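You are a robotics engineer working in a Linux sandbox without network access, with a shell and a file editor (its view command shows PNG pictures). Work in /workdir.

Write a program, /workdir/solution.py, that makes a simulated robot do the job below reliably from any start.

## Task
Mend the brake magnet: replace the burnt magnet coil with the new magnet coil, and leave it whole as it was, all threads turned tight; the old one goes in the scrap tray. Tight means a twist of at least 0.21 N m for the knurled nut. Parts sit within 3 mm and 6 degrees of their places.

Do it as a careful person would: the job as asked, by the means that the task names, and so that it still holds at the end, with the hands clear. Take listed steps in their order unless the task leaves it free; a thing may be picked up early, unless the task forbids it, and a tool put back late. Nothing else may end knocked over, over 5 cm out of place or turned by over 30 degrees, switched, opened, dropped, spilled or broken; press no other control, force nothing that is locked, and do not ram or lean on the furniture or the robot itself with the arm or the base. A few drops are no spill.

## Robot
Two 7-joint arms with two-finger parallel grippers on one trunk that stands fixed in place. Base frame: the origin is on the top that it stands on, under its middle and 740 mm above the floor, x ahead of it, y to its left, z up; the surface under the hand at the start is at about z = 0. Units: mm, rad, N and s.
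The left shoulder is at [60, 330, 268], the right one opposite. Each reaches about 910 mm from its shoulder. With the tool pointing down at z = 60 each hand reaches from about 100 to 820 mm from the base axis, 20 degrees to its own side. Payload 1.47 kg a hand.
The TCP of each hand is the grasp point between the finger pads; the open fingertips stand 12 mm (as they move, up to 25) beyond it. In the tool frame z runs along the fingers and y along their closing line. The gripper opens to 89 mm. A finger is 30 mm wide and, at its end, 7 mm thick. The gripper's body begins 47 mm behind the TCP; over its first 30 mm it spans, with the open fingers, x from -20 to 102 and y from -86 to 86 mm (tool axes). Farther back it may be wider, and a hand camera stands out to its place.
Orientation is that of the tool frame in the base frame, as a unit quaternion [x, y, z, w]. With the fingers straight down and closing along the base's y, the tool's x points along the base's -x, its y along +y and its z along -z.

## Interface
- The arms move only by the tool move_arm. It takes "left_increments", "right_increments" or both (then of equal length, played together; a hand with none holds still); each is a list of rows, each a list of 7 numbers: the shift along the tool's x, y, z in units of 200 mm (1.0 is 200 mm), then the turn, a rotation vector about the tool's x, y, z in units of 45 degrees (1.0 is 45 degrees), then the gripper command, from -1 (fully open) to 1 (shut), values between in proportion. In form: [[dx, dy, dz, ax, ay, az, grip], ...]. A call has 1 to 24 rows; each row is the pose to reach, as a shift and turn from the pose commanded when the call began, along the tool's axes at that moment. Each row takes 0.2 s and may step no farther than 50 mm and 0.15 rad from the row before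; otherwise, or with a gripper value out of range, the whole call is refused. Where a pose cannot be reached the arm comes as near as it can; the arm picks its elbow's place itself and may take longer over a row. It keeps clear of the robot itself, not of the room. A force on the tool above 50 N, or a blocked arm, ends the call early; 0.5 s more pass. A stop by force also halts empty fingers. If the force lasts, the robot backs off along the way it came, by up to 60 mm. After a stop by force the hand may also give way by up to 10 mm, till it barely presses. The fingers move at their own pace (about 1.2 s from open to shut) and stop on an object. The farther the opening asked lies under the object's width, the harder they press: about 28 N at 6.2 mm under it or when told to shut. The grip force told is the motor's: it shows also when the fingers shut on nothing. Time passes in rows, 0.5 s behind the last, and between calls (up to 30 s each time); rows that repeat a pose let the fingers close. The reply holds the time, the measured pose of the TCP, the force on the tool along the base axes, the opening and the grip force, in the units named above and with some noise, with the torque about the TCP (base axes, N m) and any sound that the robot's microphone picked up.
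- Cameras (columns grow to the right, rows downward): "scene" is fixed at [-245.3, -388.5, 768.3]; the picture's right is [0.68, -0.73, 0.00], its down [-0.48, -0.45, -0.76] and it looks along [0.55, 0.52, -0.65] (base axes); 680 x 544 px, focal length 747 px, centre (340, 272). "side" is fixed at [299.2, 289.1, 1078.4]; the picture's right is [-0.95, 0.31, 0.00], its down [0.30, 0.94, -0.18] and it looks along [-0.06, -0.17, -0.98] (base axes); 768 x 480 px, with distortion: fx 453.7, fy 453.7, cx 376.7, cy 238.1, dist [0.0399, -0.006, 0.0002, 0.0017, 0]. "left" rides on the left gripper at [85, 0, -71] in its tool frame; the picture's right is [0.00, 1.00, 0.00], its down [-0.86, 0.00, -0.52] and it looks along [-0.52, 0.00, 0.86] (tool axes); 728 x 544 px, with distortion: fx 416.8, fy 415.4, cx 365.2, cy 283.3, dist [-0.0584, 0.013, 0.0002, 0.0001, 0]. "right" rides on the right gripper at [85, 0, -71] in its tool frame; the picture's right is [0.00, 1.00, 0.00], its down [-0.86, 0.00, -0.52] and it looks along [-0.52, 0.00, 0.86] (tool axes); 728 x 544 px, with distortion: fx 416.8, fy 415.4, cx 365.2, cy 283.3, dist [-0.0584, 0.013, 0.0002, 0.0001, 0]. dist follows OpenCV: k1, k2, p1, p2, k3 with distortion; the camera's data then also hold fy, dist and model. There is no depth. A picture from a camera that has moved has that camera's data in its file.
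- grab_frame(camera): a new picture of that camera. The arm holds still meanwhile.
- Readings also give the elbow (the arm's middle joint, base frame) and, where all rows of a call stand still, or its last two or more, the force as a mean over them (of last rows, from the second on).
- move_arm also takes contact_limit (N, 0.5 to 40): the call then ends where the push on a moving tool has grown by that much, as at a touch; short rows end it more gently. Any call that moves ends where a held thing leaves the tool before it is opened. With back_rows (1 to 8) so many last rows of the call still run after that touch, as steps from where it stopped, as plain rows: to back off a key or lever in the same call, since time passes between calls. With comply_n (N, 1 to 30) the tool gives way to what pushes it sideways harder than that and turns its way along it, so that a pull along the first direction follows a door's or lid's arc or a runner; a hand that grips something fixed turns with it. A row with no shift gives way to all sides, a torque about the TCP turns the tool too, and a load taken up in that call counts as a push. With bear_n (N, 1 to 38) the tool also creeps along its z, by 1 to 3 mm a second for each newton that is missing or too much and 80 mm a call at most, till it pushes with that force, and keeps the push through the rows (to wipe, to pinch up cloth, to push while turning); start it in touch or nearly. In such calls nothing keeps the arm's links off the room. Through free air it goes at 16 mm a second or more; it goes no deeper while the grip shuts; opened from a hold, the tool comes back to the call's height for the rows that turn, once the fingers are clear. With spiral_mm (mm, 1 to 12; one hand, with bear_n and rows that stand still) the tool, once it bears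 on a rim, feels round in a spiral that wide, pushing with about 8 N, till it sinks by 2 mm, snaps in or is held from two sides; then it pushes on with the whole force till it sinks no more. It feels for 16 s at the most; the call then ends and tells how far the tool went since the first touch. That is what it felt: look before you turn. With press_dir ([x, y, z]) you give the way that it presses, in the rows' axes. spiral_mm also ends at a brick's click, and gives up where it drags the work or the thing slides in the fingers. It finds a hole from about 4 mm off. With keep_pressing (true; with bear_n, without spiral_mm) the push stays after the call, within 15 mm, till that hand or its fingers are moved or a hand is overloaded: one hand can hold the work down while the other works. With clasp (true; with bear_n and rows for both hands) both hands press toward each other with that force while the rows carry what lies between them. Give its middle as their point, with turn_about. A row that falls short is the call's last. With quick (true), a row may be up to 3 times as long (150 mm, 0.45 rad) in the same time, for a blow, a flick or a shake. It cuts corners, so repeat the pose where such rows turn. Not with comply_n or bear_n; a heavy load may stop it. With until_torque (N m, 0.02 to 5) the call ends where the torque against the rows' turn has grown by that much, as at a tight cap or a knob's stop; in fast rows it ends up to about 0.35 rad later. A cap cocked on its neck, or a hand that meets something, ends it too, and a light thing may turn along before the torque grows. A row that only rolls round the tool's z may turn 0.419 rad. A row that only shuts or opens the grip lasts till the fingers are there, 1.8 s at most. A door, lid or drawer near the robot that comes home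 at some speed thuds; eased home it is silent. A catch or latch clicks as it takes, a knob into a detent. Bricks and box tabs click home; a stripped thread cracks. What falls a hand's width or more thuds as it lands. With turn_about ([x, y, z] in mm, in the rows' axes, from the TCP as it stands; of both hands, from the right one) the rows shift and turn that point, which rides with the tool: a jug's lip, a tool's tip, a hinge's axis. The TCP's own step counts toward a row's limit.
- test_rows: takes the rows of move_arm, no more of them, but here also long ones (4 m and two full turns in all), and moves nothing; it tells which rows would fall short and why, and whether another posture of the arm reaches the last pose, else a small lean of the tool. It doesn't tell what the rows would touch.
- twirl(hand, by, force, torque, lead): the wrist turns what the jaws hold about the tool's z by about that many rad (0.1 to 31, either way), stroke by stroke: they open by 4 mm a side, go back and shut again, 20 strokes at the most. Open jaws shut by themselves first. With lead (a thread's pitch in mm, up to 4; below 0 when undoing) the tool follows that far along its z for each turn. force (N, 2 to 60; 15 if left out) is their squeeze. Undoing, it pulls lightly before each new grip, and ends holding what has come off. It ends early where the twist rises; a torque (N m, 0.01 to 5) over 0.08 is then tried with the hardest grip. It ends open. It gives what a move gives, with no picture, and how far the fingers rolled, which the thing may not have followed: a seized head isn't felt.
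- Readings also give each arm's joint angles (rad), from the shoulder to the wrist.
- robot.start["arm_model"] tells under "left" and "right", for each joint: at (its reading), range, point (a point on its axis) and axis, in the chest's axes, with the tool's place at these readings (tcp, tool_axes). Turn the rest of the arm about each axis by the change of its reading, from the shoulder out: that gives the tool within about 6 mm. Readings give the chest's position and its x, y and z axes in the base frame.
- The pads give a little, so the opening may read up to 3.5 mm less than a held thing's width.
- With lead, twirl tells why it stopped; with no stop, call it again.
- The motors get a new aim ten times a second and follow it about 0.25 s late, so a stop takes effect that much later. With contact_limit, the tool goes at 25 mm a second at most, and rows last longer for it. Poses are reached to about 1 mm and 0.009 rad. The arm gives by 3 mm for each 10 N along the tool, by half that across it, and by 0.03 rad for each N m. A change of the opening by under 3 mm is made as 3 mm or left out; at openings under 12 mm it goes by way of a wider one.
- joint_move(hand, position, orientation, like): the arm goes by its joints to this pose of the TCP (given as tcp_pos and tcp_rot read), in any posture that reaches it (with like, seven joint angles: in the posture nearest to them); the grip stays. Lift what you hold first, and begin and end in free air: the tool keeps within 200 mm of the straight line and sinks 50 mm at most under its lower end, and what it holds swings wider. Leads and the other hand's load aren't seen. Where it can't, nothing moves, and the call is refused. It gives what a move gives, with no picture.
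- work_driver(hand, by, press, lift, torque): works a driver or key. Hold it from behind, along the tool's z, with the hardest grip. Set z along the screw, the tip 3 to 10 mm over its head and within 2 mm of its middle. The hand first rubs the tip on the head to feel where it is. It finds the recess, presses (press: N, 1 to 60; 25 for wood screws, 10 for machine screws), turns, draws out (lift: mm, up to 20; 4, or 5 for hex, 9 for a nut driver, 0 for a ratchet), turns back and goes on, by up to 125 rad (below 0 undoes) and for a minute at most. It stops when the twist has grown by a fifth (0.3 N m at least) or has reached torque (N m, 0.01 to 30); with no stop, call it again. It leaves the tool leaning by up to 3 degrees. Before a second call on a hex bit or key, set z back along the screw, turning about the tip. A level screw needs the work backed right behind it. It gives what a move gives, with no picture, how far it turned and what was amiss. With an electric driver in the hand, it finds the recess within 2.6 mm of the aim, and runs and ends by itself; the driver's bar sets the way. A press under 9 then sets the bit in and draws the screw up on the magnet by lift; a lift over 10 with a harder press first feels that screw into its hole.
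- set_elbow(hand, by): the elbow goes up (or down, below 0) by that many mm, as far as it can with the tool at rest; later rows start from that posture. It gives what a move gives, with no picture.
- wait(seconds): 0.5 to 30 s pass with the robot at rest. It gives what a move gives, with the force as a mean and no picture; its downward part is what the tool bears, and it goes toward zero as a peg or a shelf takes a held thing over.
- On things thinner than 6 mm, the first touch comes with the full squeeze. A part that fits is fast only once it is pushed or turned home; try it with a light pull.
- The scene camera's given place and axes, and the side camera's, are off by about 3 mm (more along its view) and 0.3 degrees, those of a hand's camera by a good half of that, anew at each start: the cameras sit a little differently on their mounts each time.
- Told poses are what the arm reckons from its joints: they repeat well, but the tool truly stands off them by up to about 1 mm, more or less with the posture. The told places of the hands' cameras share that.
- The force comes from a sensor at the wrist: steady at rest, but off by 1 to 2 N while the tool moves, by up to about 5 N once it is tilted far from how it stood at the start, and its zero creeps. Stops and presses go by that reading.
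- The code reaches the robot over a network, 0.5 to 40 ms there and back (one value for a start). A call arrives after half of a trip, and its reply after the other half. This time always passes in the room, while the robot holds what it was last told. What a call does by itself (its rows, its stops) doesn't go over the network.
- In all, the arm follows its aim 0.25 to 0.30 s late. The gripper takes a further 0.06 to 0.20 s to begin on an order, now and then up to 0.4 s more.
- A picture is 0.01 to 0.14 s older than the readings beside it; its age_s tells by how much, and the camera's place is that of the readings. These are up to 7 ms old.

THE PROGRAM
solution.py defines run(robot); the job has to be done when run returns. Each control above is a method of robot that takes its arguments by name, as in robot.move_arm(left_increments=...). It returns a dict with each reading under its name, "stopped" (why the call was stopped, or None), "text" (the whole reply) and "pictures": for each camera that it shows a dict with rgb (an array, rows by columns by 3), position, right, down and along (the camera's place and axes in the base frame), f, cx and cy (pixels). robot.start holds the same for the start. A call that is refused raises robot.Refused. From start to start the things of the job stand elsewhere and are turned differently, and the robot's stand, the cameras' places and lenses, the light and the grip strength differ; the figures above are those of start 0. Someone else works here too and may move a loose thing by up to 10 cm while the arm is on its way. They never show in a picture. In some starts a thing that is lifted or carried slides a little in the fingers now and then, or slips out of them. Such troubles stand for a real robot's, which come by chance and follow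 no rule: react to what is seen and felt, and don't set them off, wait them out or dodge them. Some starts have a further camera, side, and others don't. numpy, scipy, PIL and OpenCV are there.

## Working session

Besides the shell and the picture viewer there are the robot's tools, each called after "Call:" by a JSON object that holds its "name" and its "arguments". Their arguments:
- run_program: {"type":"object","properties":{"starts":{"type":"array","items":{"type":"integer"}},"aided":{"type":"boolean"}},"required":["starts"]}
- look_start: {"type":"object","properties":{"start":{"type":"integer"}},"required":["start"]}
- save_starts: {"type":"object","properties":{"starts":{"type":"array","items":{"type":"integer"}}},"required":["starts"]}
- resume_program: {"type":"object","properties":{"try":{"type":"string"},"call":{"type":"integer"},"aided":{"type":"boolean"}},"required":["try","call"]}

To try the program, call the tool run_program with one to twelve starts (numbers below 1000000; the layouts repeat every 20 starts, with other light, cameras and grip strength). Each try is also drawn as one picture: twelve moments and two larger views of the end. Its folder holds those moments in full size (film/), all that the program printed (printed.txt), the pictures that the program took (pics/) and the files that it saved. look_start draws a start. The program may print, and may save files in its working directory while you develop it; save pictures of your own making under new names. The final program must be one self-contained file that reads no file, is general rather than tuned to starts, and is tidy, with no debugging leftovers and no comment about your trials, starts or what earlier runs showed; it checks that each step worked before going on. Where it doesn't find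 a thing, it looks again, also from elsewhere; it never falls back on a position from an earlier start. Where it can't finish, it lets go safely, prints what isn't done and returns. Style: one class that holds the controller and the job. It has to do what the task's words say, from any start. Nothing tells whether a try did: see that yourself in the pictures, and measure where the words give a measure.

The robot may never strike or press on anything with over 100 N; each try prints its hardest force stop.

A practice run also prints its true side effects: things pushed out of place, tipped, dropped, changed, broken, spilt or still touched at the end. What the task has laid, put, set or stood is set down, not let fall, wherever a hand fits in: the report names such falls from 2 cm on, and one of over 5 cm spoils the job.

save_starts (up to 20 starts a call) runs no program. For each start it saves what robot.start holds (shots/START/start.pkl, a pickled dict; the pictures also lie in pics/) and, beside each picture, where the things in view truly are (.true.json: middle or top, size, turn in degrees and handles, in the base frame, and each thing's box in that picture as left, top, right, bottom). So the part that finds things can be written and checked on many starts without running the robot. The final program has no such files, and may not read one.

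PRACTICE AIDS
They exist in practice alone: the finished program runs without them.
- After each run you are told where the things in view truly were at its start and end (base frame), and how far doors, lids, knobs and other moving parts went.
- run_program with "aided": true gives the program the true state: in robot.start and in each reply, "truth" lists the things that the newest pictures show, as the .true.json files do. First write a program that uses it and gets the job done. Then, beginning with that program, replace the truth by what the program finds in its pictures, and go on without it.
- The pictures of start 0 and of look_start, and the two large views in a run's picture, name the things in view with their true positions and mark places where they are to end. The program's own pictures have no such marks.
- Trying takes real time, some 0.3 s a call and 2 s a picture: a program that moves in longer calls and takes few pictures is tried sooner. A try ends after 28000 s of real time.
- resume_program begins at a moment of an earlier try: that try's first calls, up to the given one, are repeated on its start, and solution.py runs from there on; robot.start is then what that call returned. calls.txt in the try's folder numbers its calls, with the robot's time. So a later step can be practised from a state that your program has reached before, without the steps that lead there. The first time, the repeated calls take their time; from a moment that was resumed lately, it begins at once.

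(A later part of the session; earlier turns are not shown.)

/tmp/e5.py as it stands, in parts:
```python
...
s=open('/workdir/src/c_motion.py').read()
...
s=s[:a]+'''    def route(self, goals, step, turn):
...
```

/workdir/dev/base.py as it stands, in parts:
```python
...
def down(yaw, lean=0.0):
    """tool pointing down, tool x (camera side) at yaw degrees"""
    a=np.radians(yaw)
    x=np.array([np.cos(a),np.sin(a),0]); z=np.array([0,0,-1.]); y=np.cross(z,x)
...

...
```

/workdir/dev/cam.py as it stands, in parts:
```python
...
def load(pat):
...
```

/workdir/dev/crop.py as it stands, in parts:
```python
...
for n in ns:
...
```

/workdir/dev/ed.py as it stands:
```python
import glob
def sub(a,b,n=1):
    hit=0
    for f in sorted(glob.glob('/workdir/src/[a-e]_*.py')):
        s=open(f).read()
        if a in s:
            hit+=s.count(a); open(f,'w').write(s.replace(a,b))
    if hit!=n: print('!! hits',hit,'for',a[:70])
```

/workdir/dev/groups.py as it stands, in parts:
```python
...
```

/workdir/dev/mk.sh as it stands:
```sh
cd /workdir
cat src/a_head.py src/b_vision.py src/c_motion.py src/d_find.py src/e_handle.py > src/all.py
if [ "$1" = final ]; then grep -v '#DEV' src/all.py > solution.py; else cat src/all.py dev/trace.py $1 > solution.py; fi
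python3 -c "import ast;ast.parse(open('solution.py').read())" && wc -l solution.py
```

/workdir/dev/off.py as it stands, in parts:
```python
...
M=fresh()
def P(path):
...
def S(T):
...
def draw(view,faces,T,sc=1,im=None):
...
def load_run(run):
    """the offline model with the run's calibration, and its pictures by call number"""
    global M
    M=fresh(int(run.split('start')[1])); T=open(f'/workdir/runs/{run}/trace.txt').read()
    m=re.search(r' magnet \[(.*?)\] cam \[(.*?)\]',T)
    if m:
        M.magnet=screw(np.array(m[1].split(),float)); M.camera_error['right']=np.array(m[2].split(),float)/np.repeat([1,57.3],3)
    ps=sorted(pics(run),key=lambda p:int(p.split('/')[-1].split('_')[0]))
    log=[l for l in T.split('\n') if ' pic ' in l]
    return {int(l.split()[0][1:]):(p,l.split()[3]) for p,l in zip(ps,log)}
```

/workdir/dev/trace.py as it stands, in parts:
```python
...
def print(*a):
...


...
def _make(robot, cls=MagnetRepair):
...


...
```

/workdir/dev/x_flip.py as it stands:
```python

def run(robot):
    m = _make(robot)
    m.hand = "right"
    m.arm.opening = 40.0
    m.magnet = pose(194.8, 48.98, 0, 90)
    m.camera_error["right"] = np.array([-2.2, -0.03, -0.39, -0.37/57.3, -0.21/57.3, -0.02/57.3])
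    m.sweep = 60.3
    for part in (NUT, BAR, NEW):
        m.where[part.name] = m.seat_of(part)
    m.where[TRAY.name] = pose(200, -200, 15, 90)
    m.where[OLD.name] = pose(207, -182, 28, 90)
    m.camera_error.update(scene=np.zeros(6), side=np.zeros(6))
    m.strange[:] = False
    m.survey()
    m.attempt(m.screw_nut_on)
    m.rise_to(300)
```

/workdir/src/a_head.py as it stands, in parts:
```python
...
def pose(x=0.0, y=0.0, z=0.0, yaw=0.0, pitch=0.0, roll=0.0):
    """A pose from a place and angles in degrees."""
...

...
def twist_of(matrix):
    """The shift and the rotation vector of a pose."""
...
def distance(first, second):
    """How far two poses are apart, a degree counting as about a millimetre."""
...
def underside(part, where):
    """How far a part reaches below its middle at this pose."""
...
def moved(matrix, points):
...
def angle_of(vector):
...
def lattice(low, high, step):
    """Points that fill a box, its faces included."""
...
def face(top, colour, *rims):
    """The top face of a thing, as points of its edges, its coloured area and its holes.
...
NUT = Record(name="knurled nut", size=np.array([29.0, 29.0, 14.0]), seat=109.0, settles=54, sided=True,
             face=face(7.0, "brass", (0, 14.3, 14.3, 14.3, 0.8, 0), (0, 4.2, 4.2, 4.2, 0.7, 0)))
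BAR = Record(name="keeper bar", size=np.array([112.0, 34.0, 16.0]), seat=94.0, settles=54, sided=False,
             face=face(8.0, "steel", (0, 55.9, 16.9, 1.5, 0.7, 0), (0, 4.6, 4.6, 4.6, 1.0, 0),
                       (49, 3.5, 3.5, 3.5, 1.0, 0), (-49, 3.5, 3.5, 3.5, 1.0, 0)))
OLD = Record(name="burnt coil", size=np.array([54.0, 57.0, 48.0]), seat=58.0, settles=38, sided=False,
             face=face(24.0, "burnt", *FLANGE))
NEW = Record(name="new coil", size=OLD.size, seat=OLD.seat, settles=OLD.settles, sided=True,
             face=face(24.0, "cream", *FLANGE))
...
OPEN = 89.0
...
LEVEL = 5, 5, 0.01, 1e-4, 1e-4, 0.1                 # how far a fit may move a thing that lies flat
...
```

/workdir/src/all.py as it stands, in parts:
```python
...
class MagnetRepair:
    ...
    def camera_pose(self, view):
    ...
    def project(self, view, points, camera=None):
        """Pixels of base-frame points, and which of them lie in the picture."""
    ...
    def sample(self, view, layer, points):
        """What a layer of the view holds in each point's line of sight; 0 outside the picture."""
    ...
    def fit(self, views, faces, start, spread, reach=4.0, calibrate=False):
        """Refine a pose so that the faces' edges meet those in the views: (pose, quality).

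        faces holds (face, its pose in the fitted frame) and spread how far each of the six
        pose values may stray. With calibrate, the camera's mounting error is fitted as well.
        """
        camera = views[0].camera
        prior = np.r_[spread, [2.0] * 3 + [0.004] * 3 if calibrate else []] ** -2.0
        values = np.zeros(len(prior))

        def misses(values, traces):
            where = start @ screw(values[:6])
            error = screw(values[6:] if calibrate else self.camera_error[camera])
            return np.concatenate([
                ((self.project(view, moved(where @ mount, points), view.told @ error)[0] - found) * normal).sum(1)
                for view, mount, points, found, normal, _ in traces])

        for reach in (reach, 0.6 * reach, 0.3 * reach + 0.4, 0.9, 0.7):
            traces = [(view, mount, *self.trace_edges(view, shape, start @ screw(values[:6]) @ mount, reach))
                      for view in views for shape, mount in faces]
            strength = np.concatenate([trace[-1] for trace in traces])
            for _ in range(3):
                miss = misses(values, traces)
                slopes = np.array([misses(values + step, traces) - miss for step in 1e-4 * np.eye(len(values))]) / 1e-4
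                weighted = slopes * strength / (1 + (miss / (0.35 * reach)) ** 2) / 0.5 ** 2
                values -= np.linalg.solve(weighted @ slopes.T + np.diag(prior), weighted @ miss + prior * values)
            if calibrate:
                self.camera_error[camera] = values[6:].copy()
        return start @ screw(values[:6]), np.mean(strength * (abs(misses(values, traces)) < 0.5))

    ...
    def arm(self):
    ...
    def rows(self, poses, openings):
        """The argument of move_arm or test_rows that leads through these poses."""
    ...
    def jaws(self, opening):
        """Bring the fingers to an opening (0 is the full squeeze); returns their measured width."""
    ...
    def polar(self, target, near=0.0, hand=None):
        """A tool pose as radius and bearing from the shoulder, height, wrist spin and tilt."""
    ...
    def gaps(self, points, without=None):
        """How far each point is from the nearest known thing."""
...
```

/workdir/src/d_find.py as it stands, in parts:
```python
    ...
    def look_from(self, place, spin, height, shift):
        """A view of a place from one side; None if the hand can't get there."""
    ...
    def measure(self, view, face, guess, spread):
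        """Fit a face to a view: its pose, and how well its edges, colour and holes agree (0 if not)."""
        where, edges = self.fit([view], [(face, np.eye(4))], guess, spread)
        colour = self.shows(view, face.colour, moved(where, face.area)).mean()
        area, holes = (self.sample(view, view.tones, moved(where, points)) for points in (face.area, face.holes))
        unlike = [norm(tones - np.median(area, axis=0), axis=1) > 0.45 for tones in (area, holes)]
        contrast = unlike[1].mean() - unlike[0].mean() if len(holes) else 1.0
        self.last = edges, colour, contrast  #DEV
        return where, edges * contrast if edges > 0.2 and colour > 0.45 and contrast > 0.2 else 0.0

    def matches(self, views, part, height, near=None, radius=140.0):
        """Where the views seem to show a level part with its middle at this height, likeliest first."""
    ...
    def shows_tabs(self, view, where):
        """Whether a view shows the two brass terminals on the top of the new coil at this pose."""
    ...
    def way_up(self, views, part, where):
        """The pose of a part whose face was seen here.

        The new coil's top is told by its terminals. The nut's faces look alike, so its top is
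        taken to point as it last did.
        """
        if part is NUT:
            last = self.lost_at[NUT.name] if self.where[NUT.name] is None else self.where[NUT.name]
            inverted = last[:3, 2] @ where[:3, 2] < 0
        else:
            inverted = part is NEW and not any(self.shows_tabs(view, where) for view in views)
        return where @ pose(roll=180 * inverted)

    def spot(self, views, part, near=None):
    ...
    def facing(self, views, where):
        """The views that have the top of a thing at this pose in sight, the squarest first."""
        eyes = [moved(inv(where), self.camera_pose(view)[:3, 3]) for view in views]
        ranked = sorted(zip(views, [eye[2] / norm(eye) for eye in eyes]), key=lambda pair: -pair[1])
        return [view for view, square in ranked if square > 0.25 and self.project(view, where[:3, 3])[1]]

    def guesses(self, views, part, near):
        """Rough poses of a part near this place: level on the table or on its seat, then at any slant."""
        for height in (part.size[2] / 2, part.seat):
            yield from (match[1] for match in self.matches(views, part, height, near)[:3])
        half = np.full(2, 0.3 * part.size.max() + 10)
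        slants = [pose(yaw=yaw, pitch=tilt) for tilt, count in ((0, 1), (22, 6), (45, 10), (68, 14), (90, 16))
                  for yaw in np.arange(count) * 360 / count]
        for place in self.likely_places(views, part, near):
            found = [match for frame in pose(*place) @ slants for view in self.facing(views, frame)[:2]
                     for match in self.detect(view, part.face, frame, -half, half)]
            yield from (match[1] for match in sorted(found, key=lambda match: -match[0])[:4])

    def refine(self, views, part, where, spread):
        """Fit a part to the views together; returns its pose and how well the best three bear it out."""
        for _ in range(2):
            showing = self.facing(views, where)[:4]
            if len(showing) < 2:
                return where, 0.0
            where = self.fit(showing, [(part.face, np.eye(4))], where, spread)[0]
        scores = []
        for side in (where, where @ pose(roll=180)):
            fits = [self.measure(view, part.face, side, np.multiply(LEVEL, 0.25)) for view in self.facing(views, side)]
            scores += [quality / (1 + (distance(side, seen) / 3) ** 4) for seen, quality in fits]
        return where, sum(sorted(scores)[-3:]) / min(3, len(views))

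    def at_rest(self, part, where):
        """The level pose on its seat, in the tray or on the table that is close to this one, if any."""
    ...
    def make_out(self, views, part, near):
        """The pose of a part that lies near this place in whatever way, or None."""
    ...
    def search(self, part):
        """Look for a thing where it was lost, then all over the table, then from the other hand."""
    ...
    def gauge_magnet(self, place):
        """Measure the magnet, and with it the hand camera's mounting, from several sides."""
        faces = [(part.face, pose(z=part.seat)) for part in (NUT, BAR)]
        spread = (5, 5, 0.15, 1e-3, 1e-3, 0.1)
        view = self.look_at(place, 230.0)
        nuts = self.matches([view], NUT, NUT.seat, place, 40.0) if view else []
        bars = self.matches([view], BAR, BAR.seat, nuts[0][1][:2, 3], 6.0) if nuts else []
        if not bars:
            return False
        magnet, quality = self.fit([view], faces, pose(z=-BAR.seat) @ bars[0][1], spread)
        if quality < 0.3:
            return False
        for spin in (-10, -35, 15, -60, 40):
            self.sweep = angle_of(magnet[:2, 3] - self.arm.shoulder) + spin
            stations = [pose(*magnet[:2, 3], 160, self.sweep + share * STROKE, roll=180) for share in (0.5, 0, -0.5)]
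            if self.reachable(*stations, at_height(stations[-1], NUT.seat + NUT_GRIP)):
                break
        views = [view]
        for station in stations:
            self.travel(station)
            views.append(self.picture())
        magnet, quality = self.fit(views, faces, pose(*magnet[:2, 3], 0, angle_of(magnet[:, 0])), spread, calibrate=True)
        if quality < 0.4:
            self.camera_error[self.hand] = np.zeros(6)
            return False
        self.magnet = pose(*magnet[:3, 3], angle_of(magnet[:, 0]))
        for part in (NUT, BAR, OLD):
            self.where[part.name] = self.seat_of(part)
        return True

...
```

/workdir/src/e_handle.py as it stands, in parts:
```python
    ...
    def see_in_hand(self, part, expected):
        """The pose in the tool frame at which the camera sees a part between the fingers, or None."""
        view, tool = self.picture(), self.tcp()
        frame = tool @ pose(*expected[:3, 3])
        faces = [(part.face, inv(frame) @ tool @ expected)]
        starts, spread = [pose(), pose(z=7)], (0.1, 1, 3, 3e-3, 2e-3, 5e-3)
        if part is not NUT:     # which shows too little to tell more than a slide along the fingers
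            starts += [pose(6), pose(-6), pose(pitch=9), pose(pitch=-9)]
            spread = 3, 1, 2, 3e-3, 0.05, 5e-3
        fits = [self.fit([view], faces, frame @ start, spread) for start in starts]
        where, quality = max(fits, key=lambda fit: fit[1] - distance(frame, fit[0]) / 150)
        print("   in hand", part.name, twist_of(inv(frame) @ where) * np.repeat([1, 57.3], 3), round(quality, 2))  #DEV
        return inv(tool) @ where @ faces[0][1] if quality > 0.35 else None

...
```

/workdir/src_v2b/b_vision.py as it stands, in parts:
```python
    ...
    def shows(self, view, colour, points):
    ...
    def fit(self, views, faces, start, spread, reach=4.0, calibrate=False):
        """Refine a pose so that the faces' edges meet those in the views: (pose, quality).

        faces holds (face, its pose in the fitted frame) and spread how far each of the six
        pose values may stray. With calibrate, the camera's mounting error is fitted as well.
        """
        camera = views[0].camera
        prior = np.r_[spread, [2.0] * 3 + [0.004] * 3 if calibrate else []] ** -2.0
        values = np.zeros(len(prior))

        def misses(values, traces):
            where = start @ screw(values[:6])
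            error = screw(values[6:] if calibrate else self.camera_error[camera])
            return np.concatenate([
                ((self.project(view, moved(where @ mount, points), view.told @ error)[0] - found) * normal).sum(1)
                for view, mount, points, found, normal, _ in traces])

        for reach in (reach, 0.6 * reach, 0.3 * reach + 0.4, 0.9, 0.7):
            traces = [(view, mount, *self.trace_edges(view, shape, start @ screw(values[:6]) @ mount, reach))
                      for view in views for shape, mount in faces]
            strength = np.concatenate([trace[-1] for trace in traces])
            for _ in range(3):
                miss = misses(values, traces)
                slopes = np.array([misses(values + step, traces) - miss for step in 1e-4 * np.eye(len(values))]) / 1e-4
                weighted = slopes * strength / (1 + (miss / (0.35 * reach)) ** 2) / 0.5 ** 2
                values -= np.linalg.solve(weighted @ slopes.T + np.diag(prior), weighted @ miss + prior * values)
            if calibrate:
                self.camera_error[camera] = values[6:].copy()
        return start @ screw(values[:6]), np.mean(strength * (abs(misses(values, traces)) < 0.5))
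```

View /workdir/view/m.png

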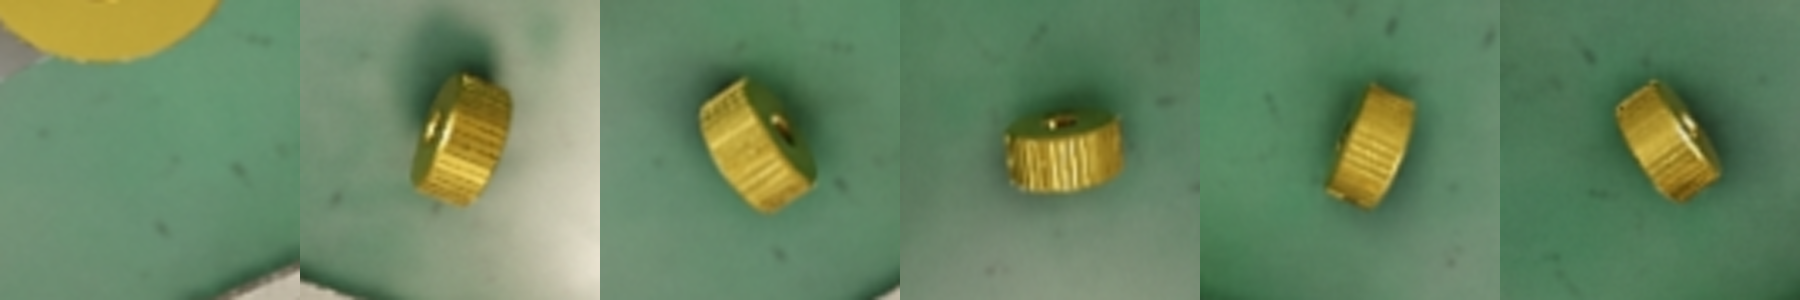

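```bash
cd /workdir && python3 - <<'EOF'
import glob,re
for f in sorted(glob.glob('runs/*/trace.txt')):
    L=open(f).read().split('\n')
    for i,l in enumerate(L):
        if 'slipped out' in l:
            t=next((x for x in L[i:i+60] if 'TRUE {' in x),None)
            m=t and re.search(r"'name': '(.*?)', 'centre': \[(.*?)\].*'tilt': (\d+)",t)
            prev=L[i-1]; p=re.search(r'r (\S+) n\d+ p=\[(.*?)\]',prev)
            print(f.split('/')[1],l[18:30],p and p[1][:28],p and p[2],'->',m and (m[2],m[3]))
EOF
cat dev/t_make.py
```

```text
017_start0 burnt coil s travel<set_down<park<scrap_o 420.1, -189.5, 108.8 -> ('420.0, -191.0, 24.0', '0')
017_start0 burnt coil s slide<pick<scrap_old_coil 418.0, -189.4, 102.6 -> ('416.0, -190.0, 24.0', '0')
017_start0 burnt coil s slide<pick<scrap_old_coil 418.6, -190.7, 164.7 -> ('419.0, -189.0, 24.0', '0')
017_start0 burnt coil s None None -> ('421.0, -177.0, 24.0', '0')
017_start12 burnt coil s None None -> ('351.0, -103.0, 24.0', '180')
017_start12 burnt coil s slide<lower<set_down<park 340.8, -119.5, 94.1 -> ('338.0, -118.0, 24.0', '180')
017_start2 burnt coil s travel<look_from<look_at<fin 273.6, -87.6, 178.8 -> ('284.0, -43.0, 24.0', '0')
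017_start2 burnt coil s None None -> ('304.0, -255.0, 24.0', '0')
017_start2 burnt coil s None None -> ('332.0, -62.0, 24.0', '180')
017_start2 burnt coil s None None -> None
017_start2 burnt coil s None None -> ('367.0, 109.0, 29.0', '90')
017_start8 keeper bar s travel<set_down<park<put_asi 330.8, -90.4, 128.9 -> ('328.0, -90.0, 8.0', '0')
017_start8 burnt coil s None None -> ('260.0, -216.0, 24.0', '0')
017_start8 burnt coil s slide<lower<set_down<park 310.4, -250.6, 73.4 -> ('311.0, -250.0, 24.0', '0')
017_start8 burnt coil s None None -> ('312.0, -247.0, 24.0', '0')
017_start8 burnt coil s slide<pick<scrap_old_coil 320.4, -251.1, 131.5 -> None
020_start0 keeper bar s slide<pick<fetch<bring_over_ 439.6, -30.5, 153.9 -> ('446.0, -30.0, 8.0', '0')
020_start1 keeper bar s travel<set_down<park<put_asi 325.7, 160.1, 236.2 -> ('308.0, 119.0, 8.0', '0')
020_start12 keeper bar s slide<pick<put_aside 195.9, 149.5, 167.2 -> ('195.0, 149.0, 94.0', '0')
020_start12 keeper bar s slide<pick<put_aside 195.4, 149.3, 170.5 -> ('195.0, 150.0, 94.0', '0')
020_start2 new coil sli slide<pick<fetch<bring_over_ 270.8, 221.1, 108.8 -> ('270.0, 222.0, 24.0', '0')
026_start16 new coil sli None None -> ('179.0, 277.0, 24.0', '0')
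026_start16 keeper bar s slide<lift<pick<fetch 369.5, -22.1, 152.6 -> ('377.0, -24.0, 8.0', '0')
027_start15 keeper bar s slide<lift<pick<fetch 379.2, -39.2, 106.8 -> ('371.0, -38.0, 8.0', '0')
027_start15 keeper bar s slide<lift<pick<fetch 369.3, -38.9, 76.9 -> ('368.0, -39.0, 8.0', '0')
027_start2 knurled nut  travel<set_down<park<put_asi 248.3, 37.6, 246.4 -> ('207.0, 86.0, 109.0', '180')
027_start2 new coil sli slide<lift<pick<fetch 184.9, 196.2, 152.3 -> ('170.0, 188.0, 24.0', '0')
exec(open('/workdir/dev/groups.py').read())
import time
runs=sys.argv[1:]
for run in runs:
    idx=load_run(run)
    for g in groups(run):
        views=[P(idx[n][0]) for n in g.nums]
        if g.t is None: print(run,g.part.name,'no truth'); continue
        near=np.array(g.t['centre'][:2])+np.array([25,-20])
        t=time.time(); w=M.make_out(views,g.part,near)
        print(run,g.part.name,len(views),g.t['centre'],g.t['yaw'],g.t['tilt'],'=>',None if w is None else S(w),f'{time.time()-t:.1f}s',flush=True)
```

```bash
cd /workdir && ls runs/030_start2/pics | head -4; sed -i 's/    return {int(l.split()\[0\]\[1:\]):(p,l.split()\[3\]) for p,l in zip(ps,log)}/    ps=ps[max(0,len(ps)-len(log)):]\n&/' dev/off.py && sed -i 's/^num=/ps=ps[max(0,len(ps)-len(log)):]\nnum=/' dev/crop.py && cat dev/groups.py && cat > /tmp/t.py <<'EOF'
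exec(open('/workdir/dev/off.py').read())
idx=load_run('030_start2')
M.camera_error["right"] = np.array([-2.2, -0.03, -0.39, -0.37/57.3, -0.21/57.3, -0.02/57.3])
views=[P(idx[n][0]) for n in (67,70,73,76,79,82)]
T=pose(301,3.2,14.3,0,0,90)
out=[]
for side in (T,T@pose(roll=180)):
  for v in views:
    eye=moved(inv(side),M.camera_pose(v)[:3,3]); sq=eye[2]/norm(eye)
    if sq>0.1:
        w,q=M.measure(v,NUT.face,side,np.multiply(LEVEL,0.25))
        t=M.sample(v,v.tones,moved(w,NUT.face.area)); med=np.median(t,0)
        print(round(sq,2),round(q,2),np.array(M.last),'cool',med[1]-med[0],'warm',med[1]-med[2],'g',med[1],distance(w,side))
        im=draw(v,[(NUT.face,I)],w,4); u,_=M.project(v,T[:3,3]); out.append(cv2.getRectSubPix(im,(300,300),tuple((u*4).astype(float))))
cv2.imwrite('/workdir/view/m.png',np.hstack(out))
EOF
python3 /tmp/t.py
```

```text
343_right.json
343_right.png
349_right.json
349_right.png
exec(open('/workdir/dev/off.py').read())
import ast
def groups(run):
    """look_round groups of a run: (part, truth, picture numbers)"""
    out=[];cur=None
    for l in open(f'/workdir/runs/{run}/trace.txt'):
        if 'jaws<look_round' in l: cur=NS(nums=[],true={},run=run); out.append(cur)
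        elif ' pic ' in l and 'look_round' in l: cur.nums.append(int(l.split()[0][1:]))
        elif l.startswith('   TRUE {'):
            t=ast.literal_eval(l[8:]); cur.true[t['name']]=t
        if l.startswith('looking for the '): name=l[16:].strip()
        if 'jaws<look_round' in l: cur.part=[p for p in PARTS if p.name==name][0]
    for g in out: g.t=g.true.get({'burnt coil':'burnt magnet coil','new coil':'magnet coil'}.get(g.part.name,g.part.name))
    return [g for g in out if g.nums]
0.21 0.0 [0.51 0.78 0.19] cool 0.057780743 warm 0.8902359 g 4.69376 1.1821358395967791
0.17 0.3 [0.52 0.79 0.59] cool 0.0075149536 warm 0.83873916 g 4.5804567 1.7226490539330386
0.48 0.46 [0.67 0.62 0.68] cool 0.06296539 warm 1.1871514 g 4.46702 2.0683504732698337
0.26 0.0 [0.6  0.09 0.68] cool 0.284297 warm 0.8720188 g 4.488611 0.5071747475477602
0.27 0.0 [0.61 0.11 0.22] cool 0.2693572 warm 0.94249606 g 4.4207277 2.041019701987446
0.11 0.0 [ 0.32  0.03 -0.12] cool 0.3097539 warm 0.58848166 g 4.513541 1.034351831507408
```

View /workdir/view/m.png

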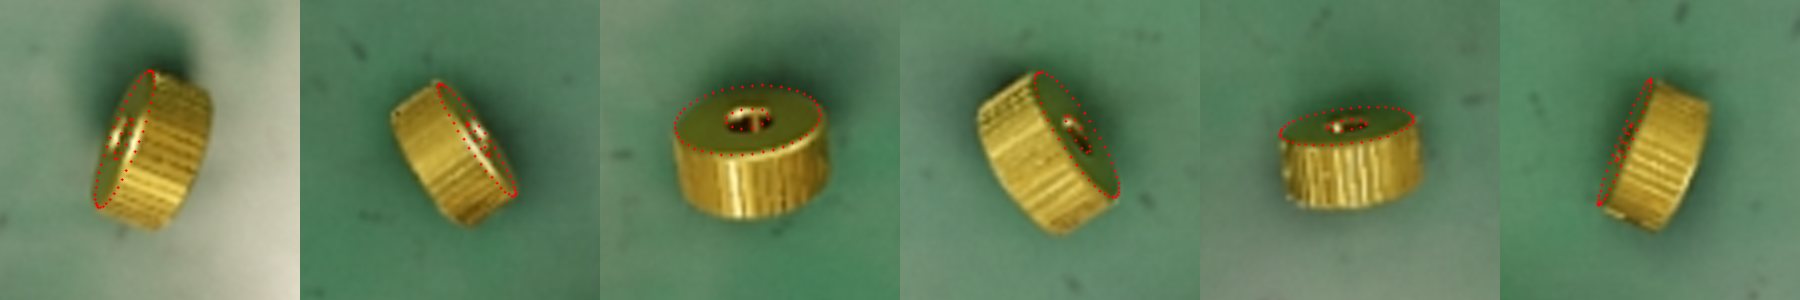

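```bash
cd /workdir && cat > /tmp/e.py <<'EOF'
import sys; sys.path.insert(0,'/workdir/dev')
from ed import sub
sub('''        """Fit a face to a view: its pose, and how well its edges, colour and holes agree (0 if not)."""
        where, edges = self.fit([view], [(face, np.eye(4))], guess, spread)
        colour = self.shows(view, face.colour, moved(where, face.area)).mean()
''','''        """Fit a face to a view: its pose, and how well its edges, colour and holes agree (0 if not).

        A steep face may mirror the table, so its colour is not asked for.
        """
        where, edges = self.fit([view], [(face, np.eye(4))], guess, spread)
        colour = self.shows(view, face.colour, moved(where, face.area)).mean() if where[2, 2] > 0.7 else 1.0
''')
sub('''        faces holds (face, its pose in the fitted frame) and spread how far each of the six
        pose values may stray. With calibrate, the camera's mounting error is fitted as well.
''','''        faces holds (face, its pose in the fitted frame); each is used in the views that it is
        turned to. spread tells how far each of the six pose values may stray. With calibrate,
        the camera's mounting error is fitted as well.
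''')
sub('''        values = np.zeros(len(prior))

''','''        values = np.zeros(len(prior))
        pairs = [(view, shape, mount) for shape, mount in faces
                 for view in self.facing(views, start @ mount) or views[:len(faces) == 1]]

''')
sub('''                      for view in views for shape, mount in faces]
''','''                      for view, shape, mount in pairs]
''')
EOF
sed -n '/def fit/,/return start/p' src/b_vision.py | head -5; grep -n "self.fit(" src/[a-e]_*.py | cut -c1-170
```

```text
    def fit(self, views, faces, start, spread, reach=4.0, calibrate=False):
        """Refine a pose so that the faces' edges meet those in the views: (pose, quality).

        faces holds (face, its pose in the fitted frame) and spread how far each of the six
        pose values may stray. With calibrate, the camera's mounting error is fitted as well.
src/d_find.py:44:        where, edges = self.fit([view], [(face, np.eye(4))], guess, spread)
src/d_find.py:127:            where = self.fit(showing, [(part.face, np.eye(4))], where, spread)[0]
src/d_find.py:215:        magnet, quality = self.fit([view], faces, pose(z=-BAR.seat) @ bars[0][1], spread)
src/d_find.py:227:        magnet, quality = self.fit(views, faces, pose(*magnet[:2, 3], 0, angle_of(magnet[:, 0])), spread, calibrate=True)
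src/e_handle.py:112:        fits = [self.fit([view], faces, frame @ start, spread) for start in starts]
```

```bash
cd /workdir && cat > /tmp/e.py <<'EOF'
import sys; sys.path.insert(0,'/workdir/dev')
from ed import sub
sub('''        """Fit a face to a view: its pose, and how well its edges, colour and holes agree (0 if not)."""
        where, edges = self.fit([view], [(face, np.eye(4))], guess, spread)
        colour = self.shows(view, face.colour, moved(where, face.area)).mean()
''','''        """Fit a face to a view: its pose, and how well its edges, colour and holes agree (0 if not).

        A steep face may mirror the table, so its colour is not asked for.
        """
        where, edges = self.fit([(view, face, np.eye(4))], guess, spread)
        colour = self.shows(view, face.colour, moved(where, face.area)).mean() if where[2, 2] > 0.5 else 1.0
''')
sub('''    def fit(self, views, faces, start, spread, reach=4.0, calibrate=False):
        """Refine a pose so that the faces' edges meet those in the views: (pose, quality).

        faces holds (face, its pose in the fitted frame) and spread how far each of the six
        pose values may stray. With calibrate, the camera's mounting error is fitted as well.
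        """
        camera = views[0].camera
''','''    def fit(self, sightings, start, spread, calibrate=False):
        """Refine a pose so that the edges of faces meet those in views: (pose, quality).

        sightings holds (view, face, its pose in the fitted frame) and spread how far each of the
        six pose values may stray. With calibrate, the camera's mounting error is fitted as well.
        """
        camera = sightings[0][0].camera
''')
sub('''        for reach in (reach, 0.6 * reach, 0.3 * reach + 0.4, 0.9, 0.7):
''','''        for reach in (4.0, 2.4, 1.6, 0.9, 0.7):
''')
sub('''                      for view in views for shape, mount in faces]
''','''                      for view, shape, mount in sightings]
''')
sub('''        faces = [(part.face, inv(frame) @ tool @ expected)]
''','''        mount = inv(frame) @ tool @ expected
''')
sub('''self.fit([view], faces, frame @ start, spread)''','''self.fit([(view, part.face, mount)], frame @ start, spread)''')
sub('''where @ faces[0][1] if''','''where @ mount if''')
sub('''self.fit([view], faces, pose(z=-BAR.seat) @ bars[0][1], spread)''','''self.fit([(view, *top) for top in tops], pose(z=-BAR.seat) @ bars[0][1], spread)''')
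sub('''        faces = [(part.face, pose(z=part.seat)) for part in (NUT, BAR)]
''','''        tops = [(part.face, pose(z=part.seat)) for part in (NUT, BAR)]
''')
sub('''        magnet, quality = self.fit(views, faces, pose(*magnet[:2, 3], 0, angle_of(magnet[:, 0])), spread, calibrate=True)
''','''        magnet, quality = self.fit([(view, *top) for view, top in product(views, tops)],
                                   pose(*magnet[:2, 3], 0, angle_of(magnet[:, 0])), spread, calibrate=True)
''')
sub('''if square > 0.25 and self.project''','''if square > 0.18 and self.project''')
sub('''        for _ in range(2):
            showing = self.facing(views, where)[:4]
            if len(showing) < 2:
                return where, 0.0
            where = self.fit(showing, [(part.face, np.eye(4))], where, spread)[0]
        scores = []
        for side in (where, where @ pose(roll=180)):
            fits = [self.measure(view, part.face, side, np.multiply(LEVEL, 0.25)) for view in self.facing(views, side)]
            scores += [quality / (1 + (distance(side, seen) / 3) ** 4) for seen, quality in fits]
        return where, sum(sorted(scores)[-3:]) / min(3, len(views))
''','''        for _ in range(2):
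            sightings = [(view, part.face, side) for side in (np.eye(4), pose(roll=180))
                         for view in self.facing(views, where @ side)]
            if len(sightings) < 2:
                return where, 0.0
            where = self.fit(sightings, where, spread)[0]
        scores = []
        for view, shape, side in sightings:
            seen, quality = self.measure(view, shape, where @ side, np.multiply(LEVEL, 0.25))
            scores.append(quality / (1 + (distance(where @ side, seen) / 3) ** 4))
        return where, sum(sorted(scores)[-3:]) / min(3, len(views))
''')
sub('''    def guesses(self, views, part, near):
        """Rough poses of a part near this place: level on the table or on its seat, then at any slant."""
        for height in (part.size[2] / 2, part.seat):
            yield from (match[1] for match in self.matches(views, part, height, near)[:3])
''','''    def on_a_side(self, views, part, near):
        """Rough poses of a part that stands on a narrow side, from where no view sees the table."""
        for lying, length in ((pose(roll=90), part.size[0]), (pose(yaw=90, pitch=90), part.size[1])):
            height = underside(part, lying)
            cells = lattice((-180, -180, height), (180, 180, height), 1.5).reshape(241, 241, 3) + (*near, 0)
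            bare = np.sum([self.shows(view, "table", cells) for view in views], axis=0)
            solid = np.sum([self.sample(view, ~view.colours["table"], cells) for view in views], axis=0)
            blobs = ndimage.binary_opening((solid > 2 + 3 * bare) & (self.gaps(cells) > 3), iterations=2)
            for outline in cv2.findContours(blobs.T.astype(np.uint8), cv2.RETR_EXTERNAL, cv2.CHAIN_APPROX_NONE)[0]:
                middle, sides, angle = cv2.minAreaRect(outline)
                for turn, size in ((0, sides), (90, sides[::-1])):
                    if np.all(abs(1.5 * np.array(size) - (length, part.size[2])) < 12):
                        yield pose(*near - 180 + 1.5 * np.array(middle), height, angle + turn) @ lying

    def guesses(self, views, part, near):
        """Rough poses of a part near this place: level on the table or its seat, on a side, at any slant."""
        for height in (part.size[2] / 2, part.seat):
            yield from (match[1] for match in self.matches(views, part, height, near)[:3])
        yield from self.on_a_side(views, part, near)
''')
sub('''        The new coil's top is told by its terminals. The nut's faces look alike, so its top is
        taken to point as it last did.
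        """
        if part is NUT:
            last = self.lost_at[NUT.name] if self.where[NUT.name] is None else self.where[NUT.name]
            inverted = last[:3, 2] @ where[:3, 2] < 0
        else:
            inverted = part is NEW and not any(self.shows_tabs(view, where) for view in views)
        return where @ pose(roll=180 * inverted)
''','''        The new coil's top is told by its terminals. Where they can't be seen from above, and
        for the nut, whose faces look alike, the top is taken to point as it last did.
        """
        if part is NEW and where[2, 2] > 0.5:
            return where @ pose(roll=0 if any(self.shows_tabs(view, where) for view in views) else 180)
        if part in (NUT, NEW):
            last = self.lost_at[part.name] if self.where[part.name] is None else self.where[part.name]
            return where @ pose(roll=0 if last[:3, 2] @ where[:3, 2] > 0 else 180)
        return where
''')
EOF
python3 /tmp/e.py; sed -i 's/^        near=np.array.*/&; M.lost_at[g.part.name]=pose()/' dev/t_make.py
cat > /tmp/t.py <<'EOF'
exec(open('/workdir/dev/off.py').read())
idx=load_run('030_start2')
M.camera_error["right"] = np.array([-2.2, -0.03, -0.39, -0.37/57.3, -0.21/57.3, -0.02/57.3]); M.magnet=pose(194.8,49,0,90); M.lost_at[NUT.name]=pose(roll=90)
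for ns in ((67,70,73,76,79,82),(118,122,126,130,134,137),(141,144,147,150,153,156)):
    views=[P(idx[n][0]) for n in ns]
    print([S(g) for g in M.on_a_side(views,NUT,np.array([300.,0]))])
    t=time.time(); w=M.make_out(views,NUT,np.array([300.,0])); print('=>',w is not None and S(w),time.time()-t)
EOF
python3 /tmp/t.py
```

```text
['[420.  142.5  14.5] [45.  0. 90.]', '[415.5   54.75  14.5 ] [90.  0. 90.]', '[300.75   1.5   14.5 ] [ 0.  0. 90.]', '[446.1  -3.3  14.5] [10.3  0.  90. ]', '[420.  142.5  14.5] [135.  90.   0.]', '[415.5   54.75  14.5 ] [180.  90.   0.]', '[300.75   1.5   14.5 ] [90. 90.  0.]', '[446.1  -3.3  14.5] [100.3  90.    0. ]']
   candidate [434.8   44.31   7.32] [-0.07 -0.11  0.99] 0.12
       level [434.32  44.11   7.  ] 0.12
   candidate [437.69  75.81   5.97] [-0.07 -0.13  0.99] 0.11
       level [437.51  74.95   7.  ] 0.07
   candidate [301.9    4.24  10.58] [-0.04  0.29  0.96] 0.02
       level [300.86   3.84   7.  ] 0.07
   candidate [421.04 143.09  14.25] [ 0.75 -0.65  0.14] 0.0
   candidate [414.53  52.59  16.09] [ 0.99 -0.09 -0.07] 0.03
   candidate [300.92   2.18  14.01] [ 0.01 -1.   -0.  ] 0.31
   candidate [446.12  -3.38  17.17] [ 0.26 -0.95 -0.15] 0.04
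   candidate [421.07 143.18  14.24] [-0.74  0.65 -0.13] 0.0
   candidate [414.64  52.69  15.88] [-0.99  0.09  0.07] 0.03
   candidate [300.91   2.21  14.01] [-0.01  1.    0.01] 0.36
   candidate [446.14  -3.25  17.29] [-0.27  0.95  0.15] 0.04
   candidate [303.67  -3.1   30.5 ] [0.16 0.93 0.34] 0.06
   candidate [292.82   5.12  29.92] [-0.23 -0.9   0.36] 0.06
   candidate [304.04   5.61  29.84] [ 0.13 -0.9   0.41] 0.06
   candidate [303.     1.9   28.53] [-0.22 -0.91  0.34] 0.07
   candidate [300.45  -4.62  14.18] [0.11 0.92 0.37] 0.09
   candidate [302.02   7.78  22.67] [ 0.22 -0.92  0.32] 0.0
   candidate [301.72   5.95  22.92] [-0.15 -0.86  0.49] 0.02
   candidate [297.2    6.48  23.7 ] [-0.32 -0.88  0.34] 0.0
   candidate [306.01  -1.85  38.23] [0.11 0.92 0.38] 0.04
   candidate [289.22   5.41  37.89] [-0.14 -0.96  0.24] 0.0
   candidate [306.26   5.57  40.02] [ 0.11 -0.95  0.29] 0.02
   candidate [301.52  -1.38  34.45] [-0.19 -0.94  0.29] 0.06
=> [300.91   2.21  14.01] [ 14.93  88.81 104.42] 14.842753648757935
['[418.5 141.   14.5] [45.  0. 90.]', '[415.    58.27  14.5 ] [100.3   0.   90. ]', '[300.75   2.25  14.5 ] [180.   0.  90.]', '[450.75  -3.    14.5 ] [180.   0.  90.]', '[418.5 141.   14.5] [135.  90.   0.]', '[415.    58.27  14.5 ] [-169.7   90.     0. ]', '[300.75   2.25  14.5 ] [-90.  90.   0.]', '[450.75  -3.    14.5 ] [-90.  90.   0.]']
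   candidate [433.48  43.     9.88] [-0.16 -0.24  0.96] 0.06
       level [433.95  42.64   7.  ] 0.08
   candidate [433.04  73.26  11.92] [-0.05 -0.22  0.97] 0.08
       level [434.42  74.96   7.  ] 0.1
   candidate [303.49   4.32   5.32] [-0.25 -0.07  0.96] 0.05
       level [301.17   4.36   7.  ] 0.06
   candidate [419.86 142.58  14.45] [ 0.77 -0.64  0.03] 0.0
   candidate [413.97  60.42  15.86] [0.94 0.33 0.04] 0.04
   candidate [300.75   2.68  13.74] [-0.03  1.    0.01] 0.32
   candidate [457.8   -4.64   8.78] [-0.02  1.    0.  ] 0.0
   candidate [419.89 142.58  14.45] [-0.77  0.64 -0.03] 0.0
   candidate [414.07  60.45  15.83] [-0.95 -0.32 -0.04] 0.04
   candidate [300.73   2.65  13.75] [ 0.03 -1.   -0.01] 0.31
   candidate [457.95  -4.67   8.76] [ 0.03 -1.    0.  ] 0.0
   candidate [304.57   4.77  26.69] [ 0.18 -0.92  0.36] 0.09
   candidate [302.68  -2.82  27.07] [0.16 0.92 0.36] 0.0
   candidate [290.62   6.89  33.23] [-0.15 -0.95  0.27] 0.0
   candidate [300.4   -0.01  19.33] [ 0.05 -1.   -0.02] 0.22
   candidate [307.46   1.61  33.91] [ 0.24 -0.9   0.37] 0.1
   candidate [287.92   5.29  39.34] [-0.19 -0.95  0.23] 0.04
   candidate [305.82  -1.27  38.9 ] [0.09 0.93 0.35] 0.02
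   candidate [300.4   -0.01  19.33] [ 0.05 -1.   -0.02] 0.22
   candidate [299.6   -5.29  13.09] [0.15 0.93 0.33] 0.0
   candidate [290.43   6.79  33.55] [-0.15 -0.95  0.27] 0.0
   candidate [301.75   5.03  20.67] [ 0.16 -0.85  0.5 ] 0.08
   candidate [300.4   -0.01  19.33] [ 0.05 -1.   -0.02] 0.22
=> [300.75   2.68  13.74] [-178.27    2.34  -90.61] 16.139540195465088
['[416.25 141.75  14.5 ] [45.  0. 90.]', '[412.13  54.38  14.5 ] [135.  -0.  90.]', '[300.75   2.25  14.5 ] [180.   0.  90.]', '[444.   -3.   14.5] [180.   0.  90.]', '[416.25 141.75  14.5 ] [135.  90.   0.]', '[412.13  54.38  14.5 ] [-135.   90.    0.]', '[300.75   2.25  14.5 ] [-90.  90.   0.]', '[444.   -3.   14.5] [-90.  90.   0.]']
   candidate [432.78  43.45   7.27] [-0.02 -0.03  1.  ] 0.12
       level [432.78  43.48   7.  ] 0.13
   candidate [435.19  75.44   7.37] [-0.04 -0.15  0.99] 0.1
       level [435.34  74.86   7.  ] 0.09
   candidate [303.01   4.68   6.38] [-0.21 -0.23  0.95] 0.08
   candidate [415.07 141.08  15.11] [ 0.62 -0.79  0.01] 0.0
   candidate [412.18  55.99   9.37] [0.76 0.65 0.02] 0.03
   candidate [300.77   2.58  13.29] [-0.02  1.    0.02] 0.26
   candidate [443.06  -2.98  18.48] [-0.    1.   -0.01] 0.0
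   candidate [415.05 141.02  15.15] [-0.61  0.79 -0.01] 0.0
   candidate [412.12  55.96   9.48] [-0.77 -0.64 -0.04] 0.03
   candidate [300.78   2.58  13.29] [ 0.02 -1.   -0.02] 0.26
   candidate [443.13  -2.86  18.6 ] [ 0.01 -1.    0.03] 0.0
   candidate [304.3   -3.28  28.95] [0.13 0.93 0.35] 0.0
   candidate [291.24   6.41  34.02] [-0.14 -0.96  0.24] 0.0
   candidate [300.17   0.14  19.47] [-0.02 -1.    0.06] 0.12
   candidate [306.43   5.92  38.64] [ 0.11 -0.94  0.33] 0.02
   candidate [289.37   5.47  37.86] [-0.15 -0.96  0.23] 0.02
   candidate [306.58  -1.76  38.08] [0.09 0.92 0.39] 0.09
   candidate [306.66   5.78  39.24] [ 0.11 -0.94  0.31] 0.0
   candidate [300.17   0.14  19.47] [-0.02 -1.    0.06] 0.12
   candidate [300.84  -6.17  14.65] [0.05 0.96 0.28] 0.04
   candidate [300.17   0.14  19.46] [-0.02 -1.    0.06] 0.1
   candidate [295.56   5.83  25.65] [-0.27 -0.88  0.39] 0.06
   candidate [301.65   9.39  17.38] [ 0.16 -0.92  0.36] 0.0
=> [300.77   2.58  13.29] [-179.07   -2.81  -90.9 ] 14.720152378082275<sys>:0: UserWarning: Gimbal lock detected. Setting third angle to zero since it is not possible to uniquely determine all angles.
```

```bash
cd /workdir && cat > /tmp/e.py <<'EOF'
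import sys; sys.path.insert(0,'/workdir/dev')
from ed import sub
sub('''            if slant > 77:''','''            if slant > 62:''')
sub('''        """Views of a place from all sides that the hand can get to."""
        self.jaws(OPEN)
        views = [self.look_from(place, spin, 230.0, 70.0) or self.look_from(place, spin, 300.0, 20.0)
                 for spin in np.arange(-150, 151, 60) * (-1 if self.polar(self.arm.aim)[3] > 0 else 1)]
        return [view for view in views if view]
''','''        """Views of a place from all sides that the hand can get to, every other one from lower down."""
        self.jaws(OPEN)
        views = []
        for number, spin in enumerate(np.arange(-150, 151, 60) * (-1 if self.polar(self.arm.aim)[3] > 0 else 1)):
            offsets = ((180.0, 130.0), (230.0, 70.0), (300.0, 20.0))[number % 2:]
            views += islice(filter(None, (self.look_from(place, spin, *offset) for offset in offsets)), 1)
        return views
''')
EOF
python3 /tmp/e.py
cat > dev/x_drop.py <<'EOF'

class _Dropper:
    """development only: opens the fingers during some carries"""
    def __init__(s, r, plan):
        s.r = r; s.start = r.start; s.Refused = r.Refused; s.plan = plan; s.m = None
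        s.rng = np.random.default_rng(int(abs(r.start['pictures']['right']['position'][0]) * 1000) + SEED)
    def __getattr__(s, name): return getattr(s.r, name)
    def move_arm(s, **k):
        m = s.m; key = m.hand + '_increments'; rows = k[key]
        if m.load and s.plan.get(m.load.part.name, 0) > 0 and len(k) == 1 and len(rows) > 3:
            P = np.array([moved(m.arm.aim, 200 * np.array(r[:3])) for r in rows])
            d = norm(P[:, :2] - m.magnet[:2, 3], axis=1)
            ok = np.flatnonzero((d > 12) & (d < 85) & (P[:, 2] > 120))
            if len(ok) and s.rng.random() < 0.75:
                cut = int(s.rng.choice(ok)); s.plan[m.load.part.name] -= 1
                wide = 1 - 2 * min(OPEN, m.load.width + 12) / OPEN
                s.r.move_arm(**{key: rows[:cut + 1]})
                s.r.move_arm(**{key: [[0] * 6 + [wide]]})
                r = dict(s.r.move_arm(**{key: [[0] * 6 + [1.0]]})); r['stopped'] = 'left the tool'
                print('INJECT', m.load.part.name, P[cut] - m.magnet[:3, 3])
                return r
        return s.r.move_arm(**k)

SEED = 0
def run(robot):
    import time
    t = time.time()
    d = _Dropper(robot, {NUT.name: 1, BAR.name: 1, OLD.name: 1, NEW.name: 1}); m = d.m = _make(d)
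    try: m.run()
    finally:
        print(' magnet', None if m.magnet is None else twist_of(m.magnet), 'cam', m.camera_error['right'] * np.repeat([1, 57.3], 3), 'real', time.time() - t)
EOF
sed -i 's/^    m.camera_error.update(scene=np.zeros(6), side=np.zeros(6))/    m.camera_error.update(scene=np.zeros(6), side=np.zeros(6), left=np.zeros(6))/' dev/x_flip.py
sh dev/mk.sh dev/x_flip.py
```

```text
1480 solution.py
```

Call:
{"name": "resume_program", "arguments": {"try": "027_start2", "call": 303, "aided": true}}

```text
start 2: the program crashed; ended at 892 s after 360 calls; force stops 0; side effects: brake leaflet is still touched; picture: runs/031_start2/film.png
truly, at the start (base frame, mm): magnet coil middle [184.0, 199.0, 24.0], turned 171.0 degrees; keeper bar middle [195.0, 50.0, 94.0], turned -90.0 degrees; knurled nut middle [195.0, 50.0, 109.0], turned -90.0 degrees; burnt magnet coil middle [195.0, 50.0, 58.0], turned -90.0 degrees; scrap tray top [200.0, -200.0, 4.0], turned -90.0 degrees; leaflet middle [452.0, 187.0, 133.0], turned -89.0 degrees; scrap tray middle [200.0, -200.0, 15.0], turned -90.0 degrees; brake motor middle [549.0, -320.0, 82.0], turned -82.0 degrees
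truly, at the end (base frame, mm): magnet coil middle [196.0, 50.0, 58.0], turned 90.0 degrees; keeper bar middle [195.0, 50.0, 94.0], turned -90.0 degrees; knurled nut middle [427.0, -456.0, 15.0], turned -70.0 degrees; burnt magnet coil middle [207.0, -182.0, 28.0], turned -90.0 degrees; scrap tray top [200.0, -200.0, 4.0], turned -90.0 degrees; leaflet middle [461.0, 189.0, 133.0], turned -90.0 degrees
trying again: the nut slid past the thread and has to be turned over
trying again: the knurled nut slipped out of the fingers
trying again: the knurled nut was missed
MOVED leaflet ([452.0, 187.0, 133.0], -89.0, 0) ([455.0, 186.0, 133.0], -88.0, 0) by call 95
trying again: the hand was held up on its way
trying again: the hand was held up on its way
trying again: the hand was held up on its way
trying again: the hand was held up on its way
trying again: the hand was held up on its way
trying again: the hand was held up on its way
trying again: the hand was held up on its way
Traceback (most recent call last):
  File "solution.py", line 1479, in run
    m.attempt(m.screw_nut_on)
    ~~~~~~~~~^^^^^^^^^^^^^^^^
  File "solution.py", line 1376, in attempt
    raise RuntimeError("it went wrong too often")
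RuntimeError: it went wrong too often
```

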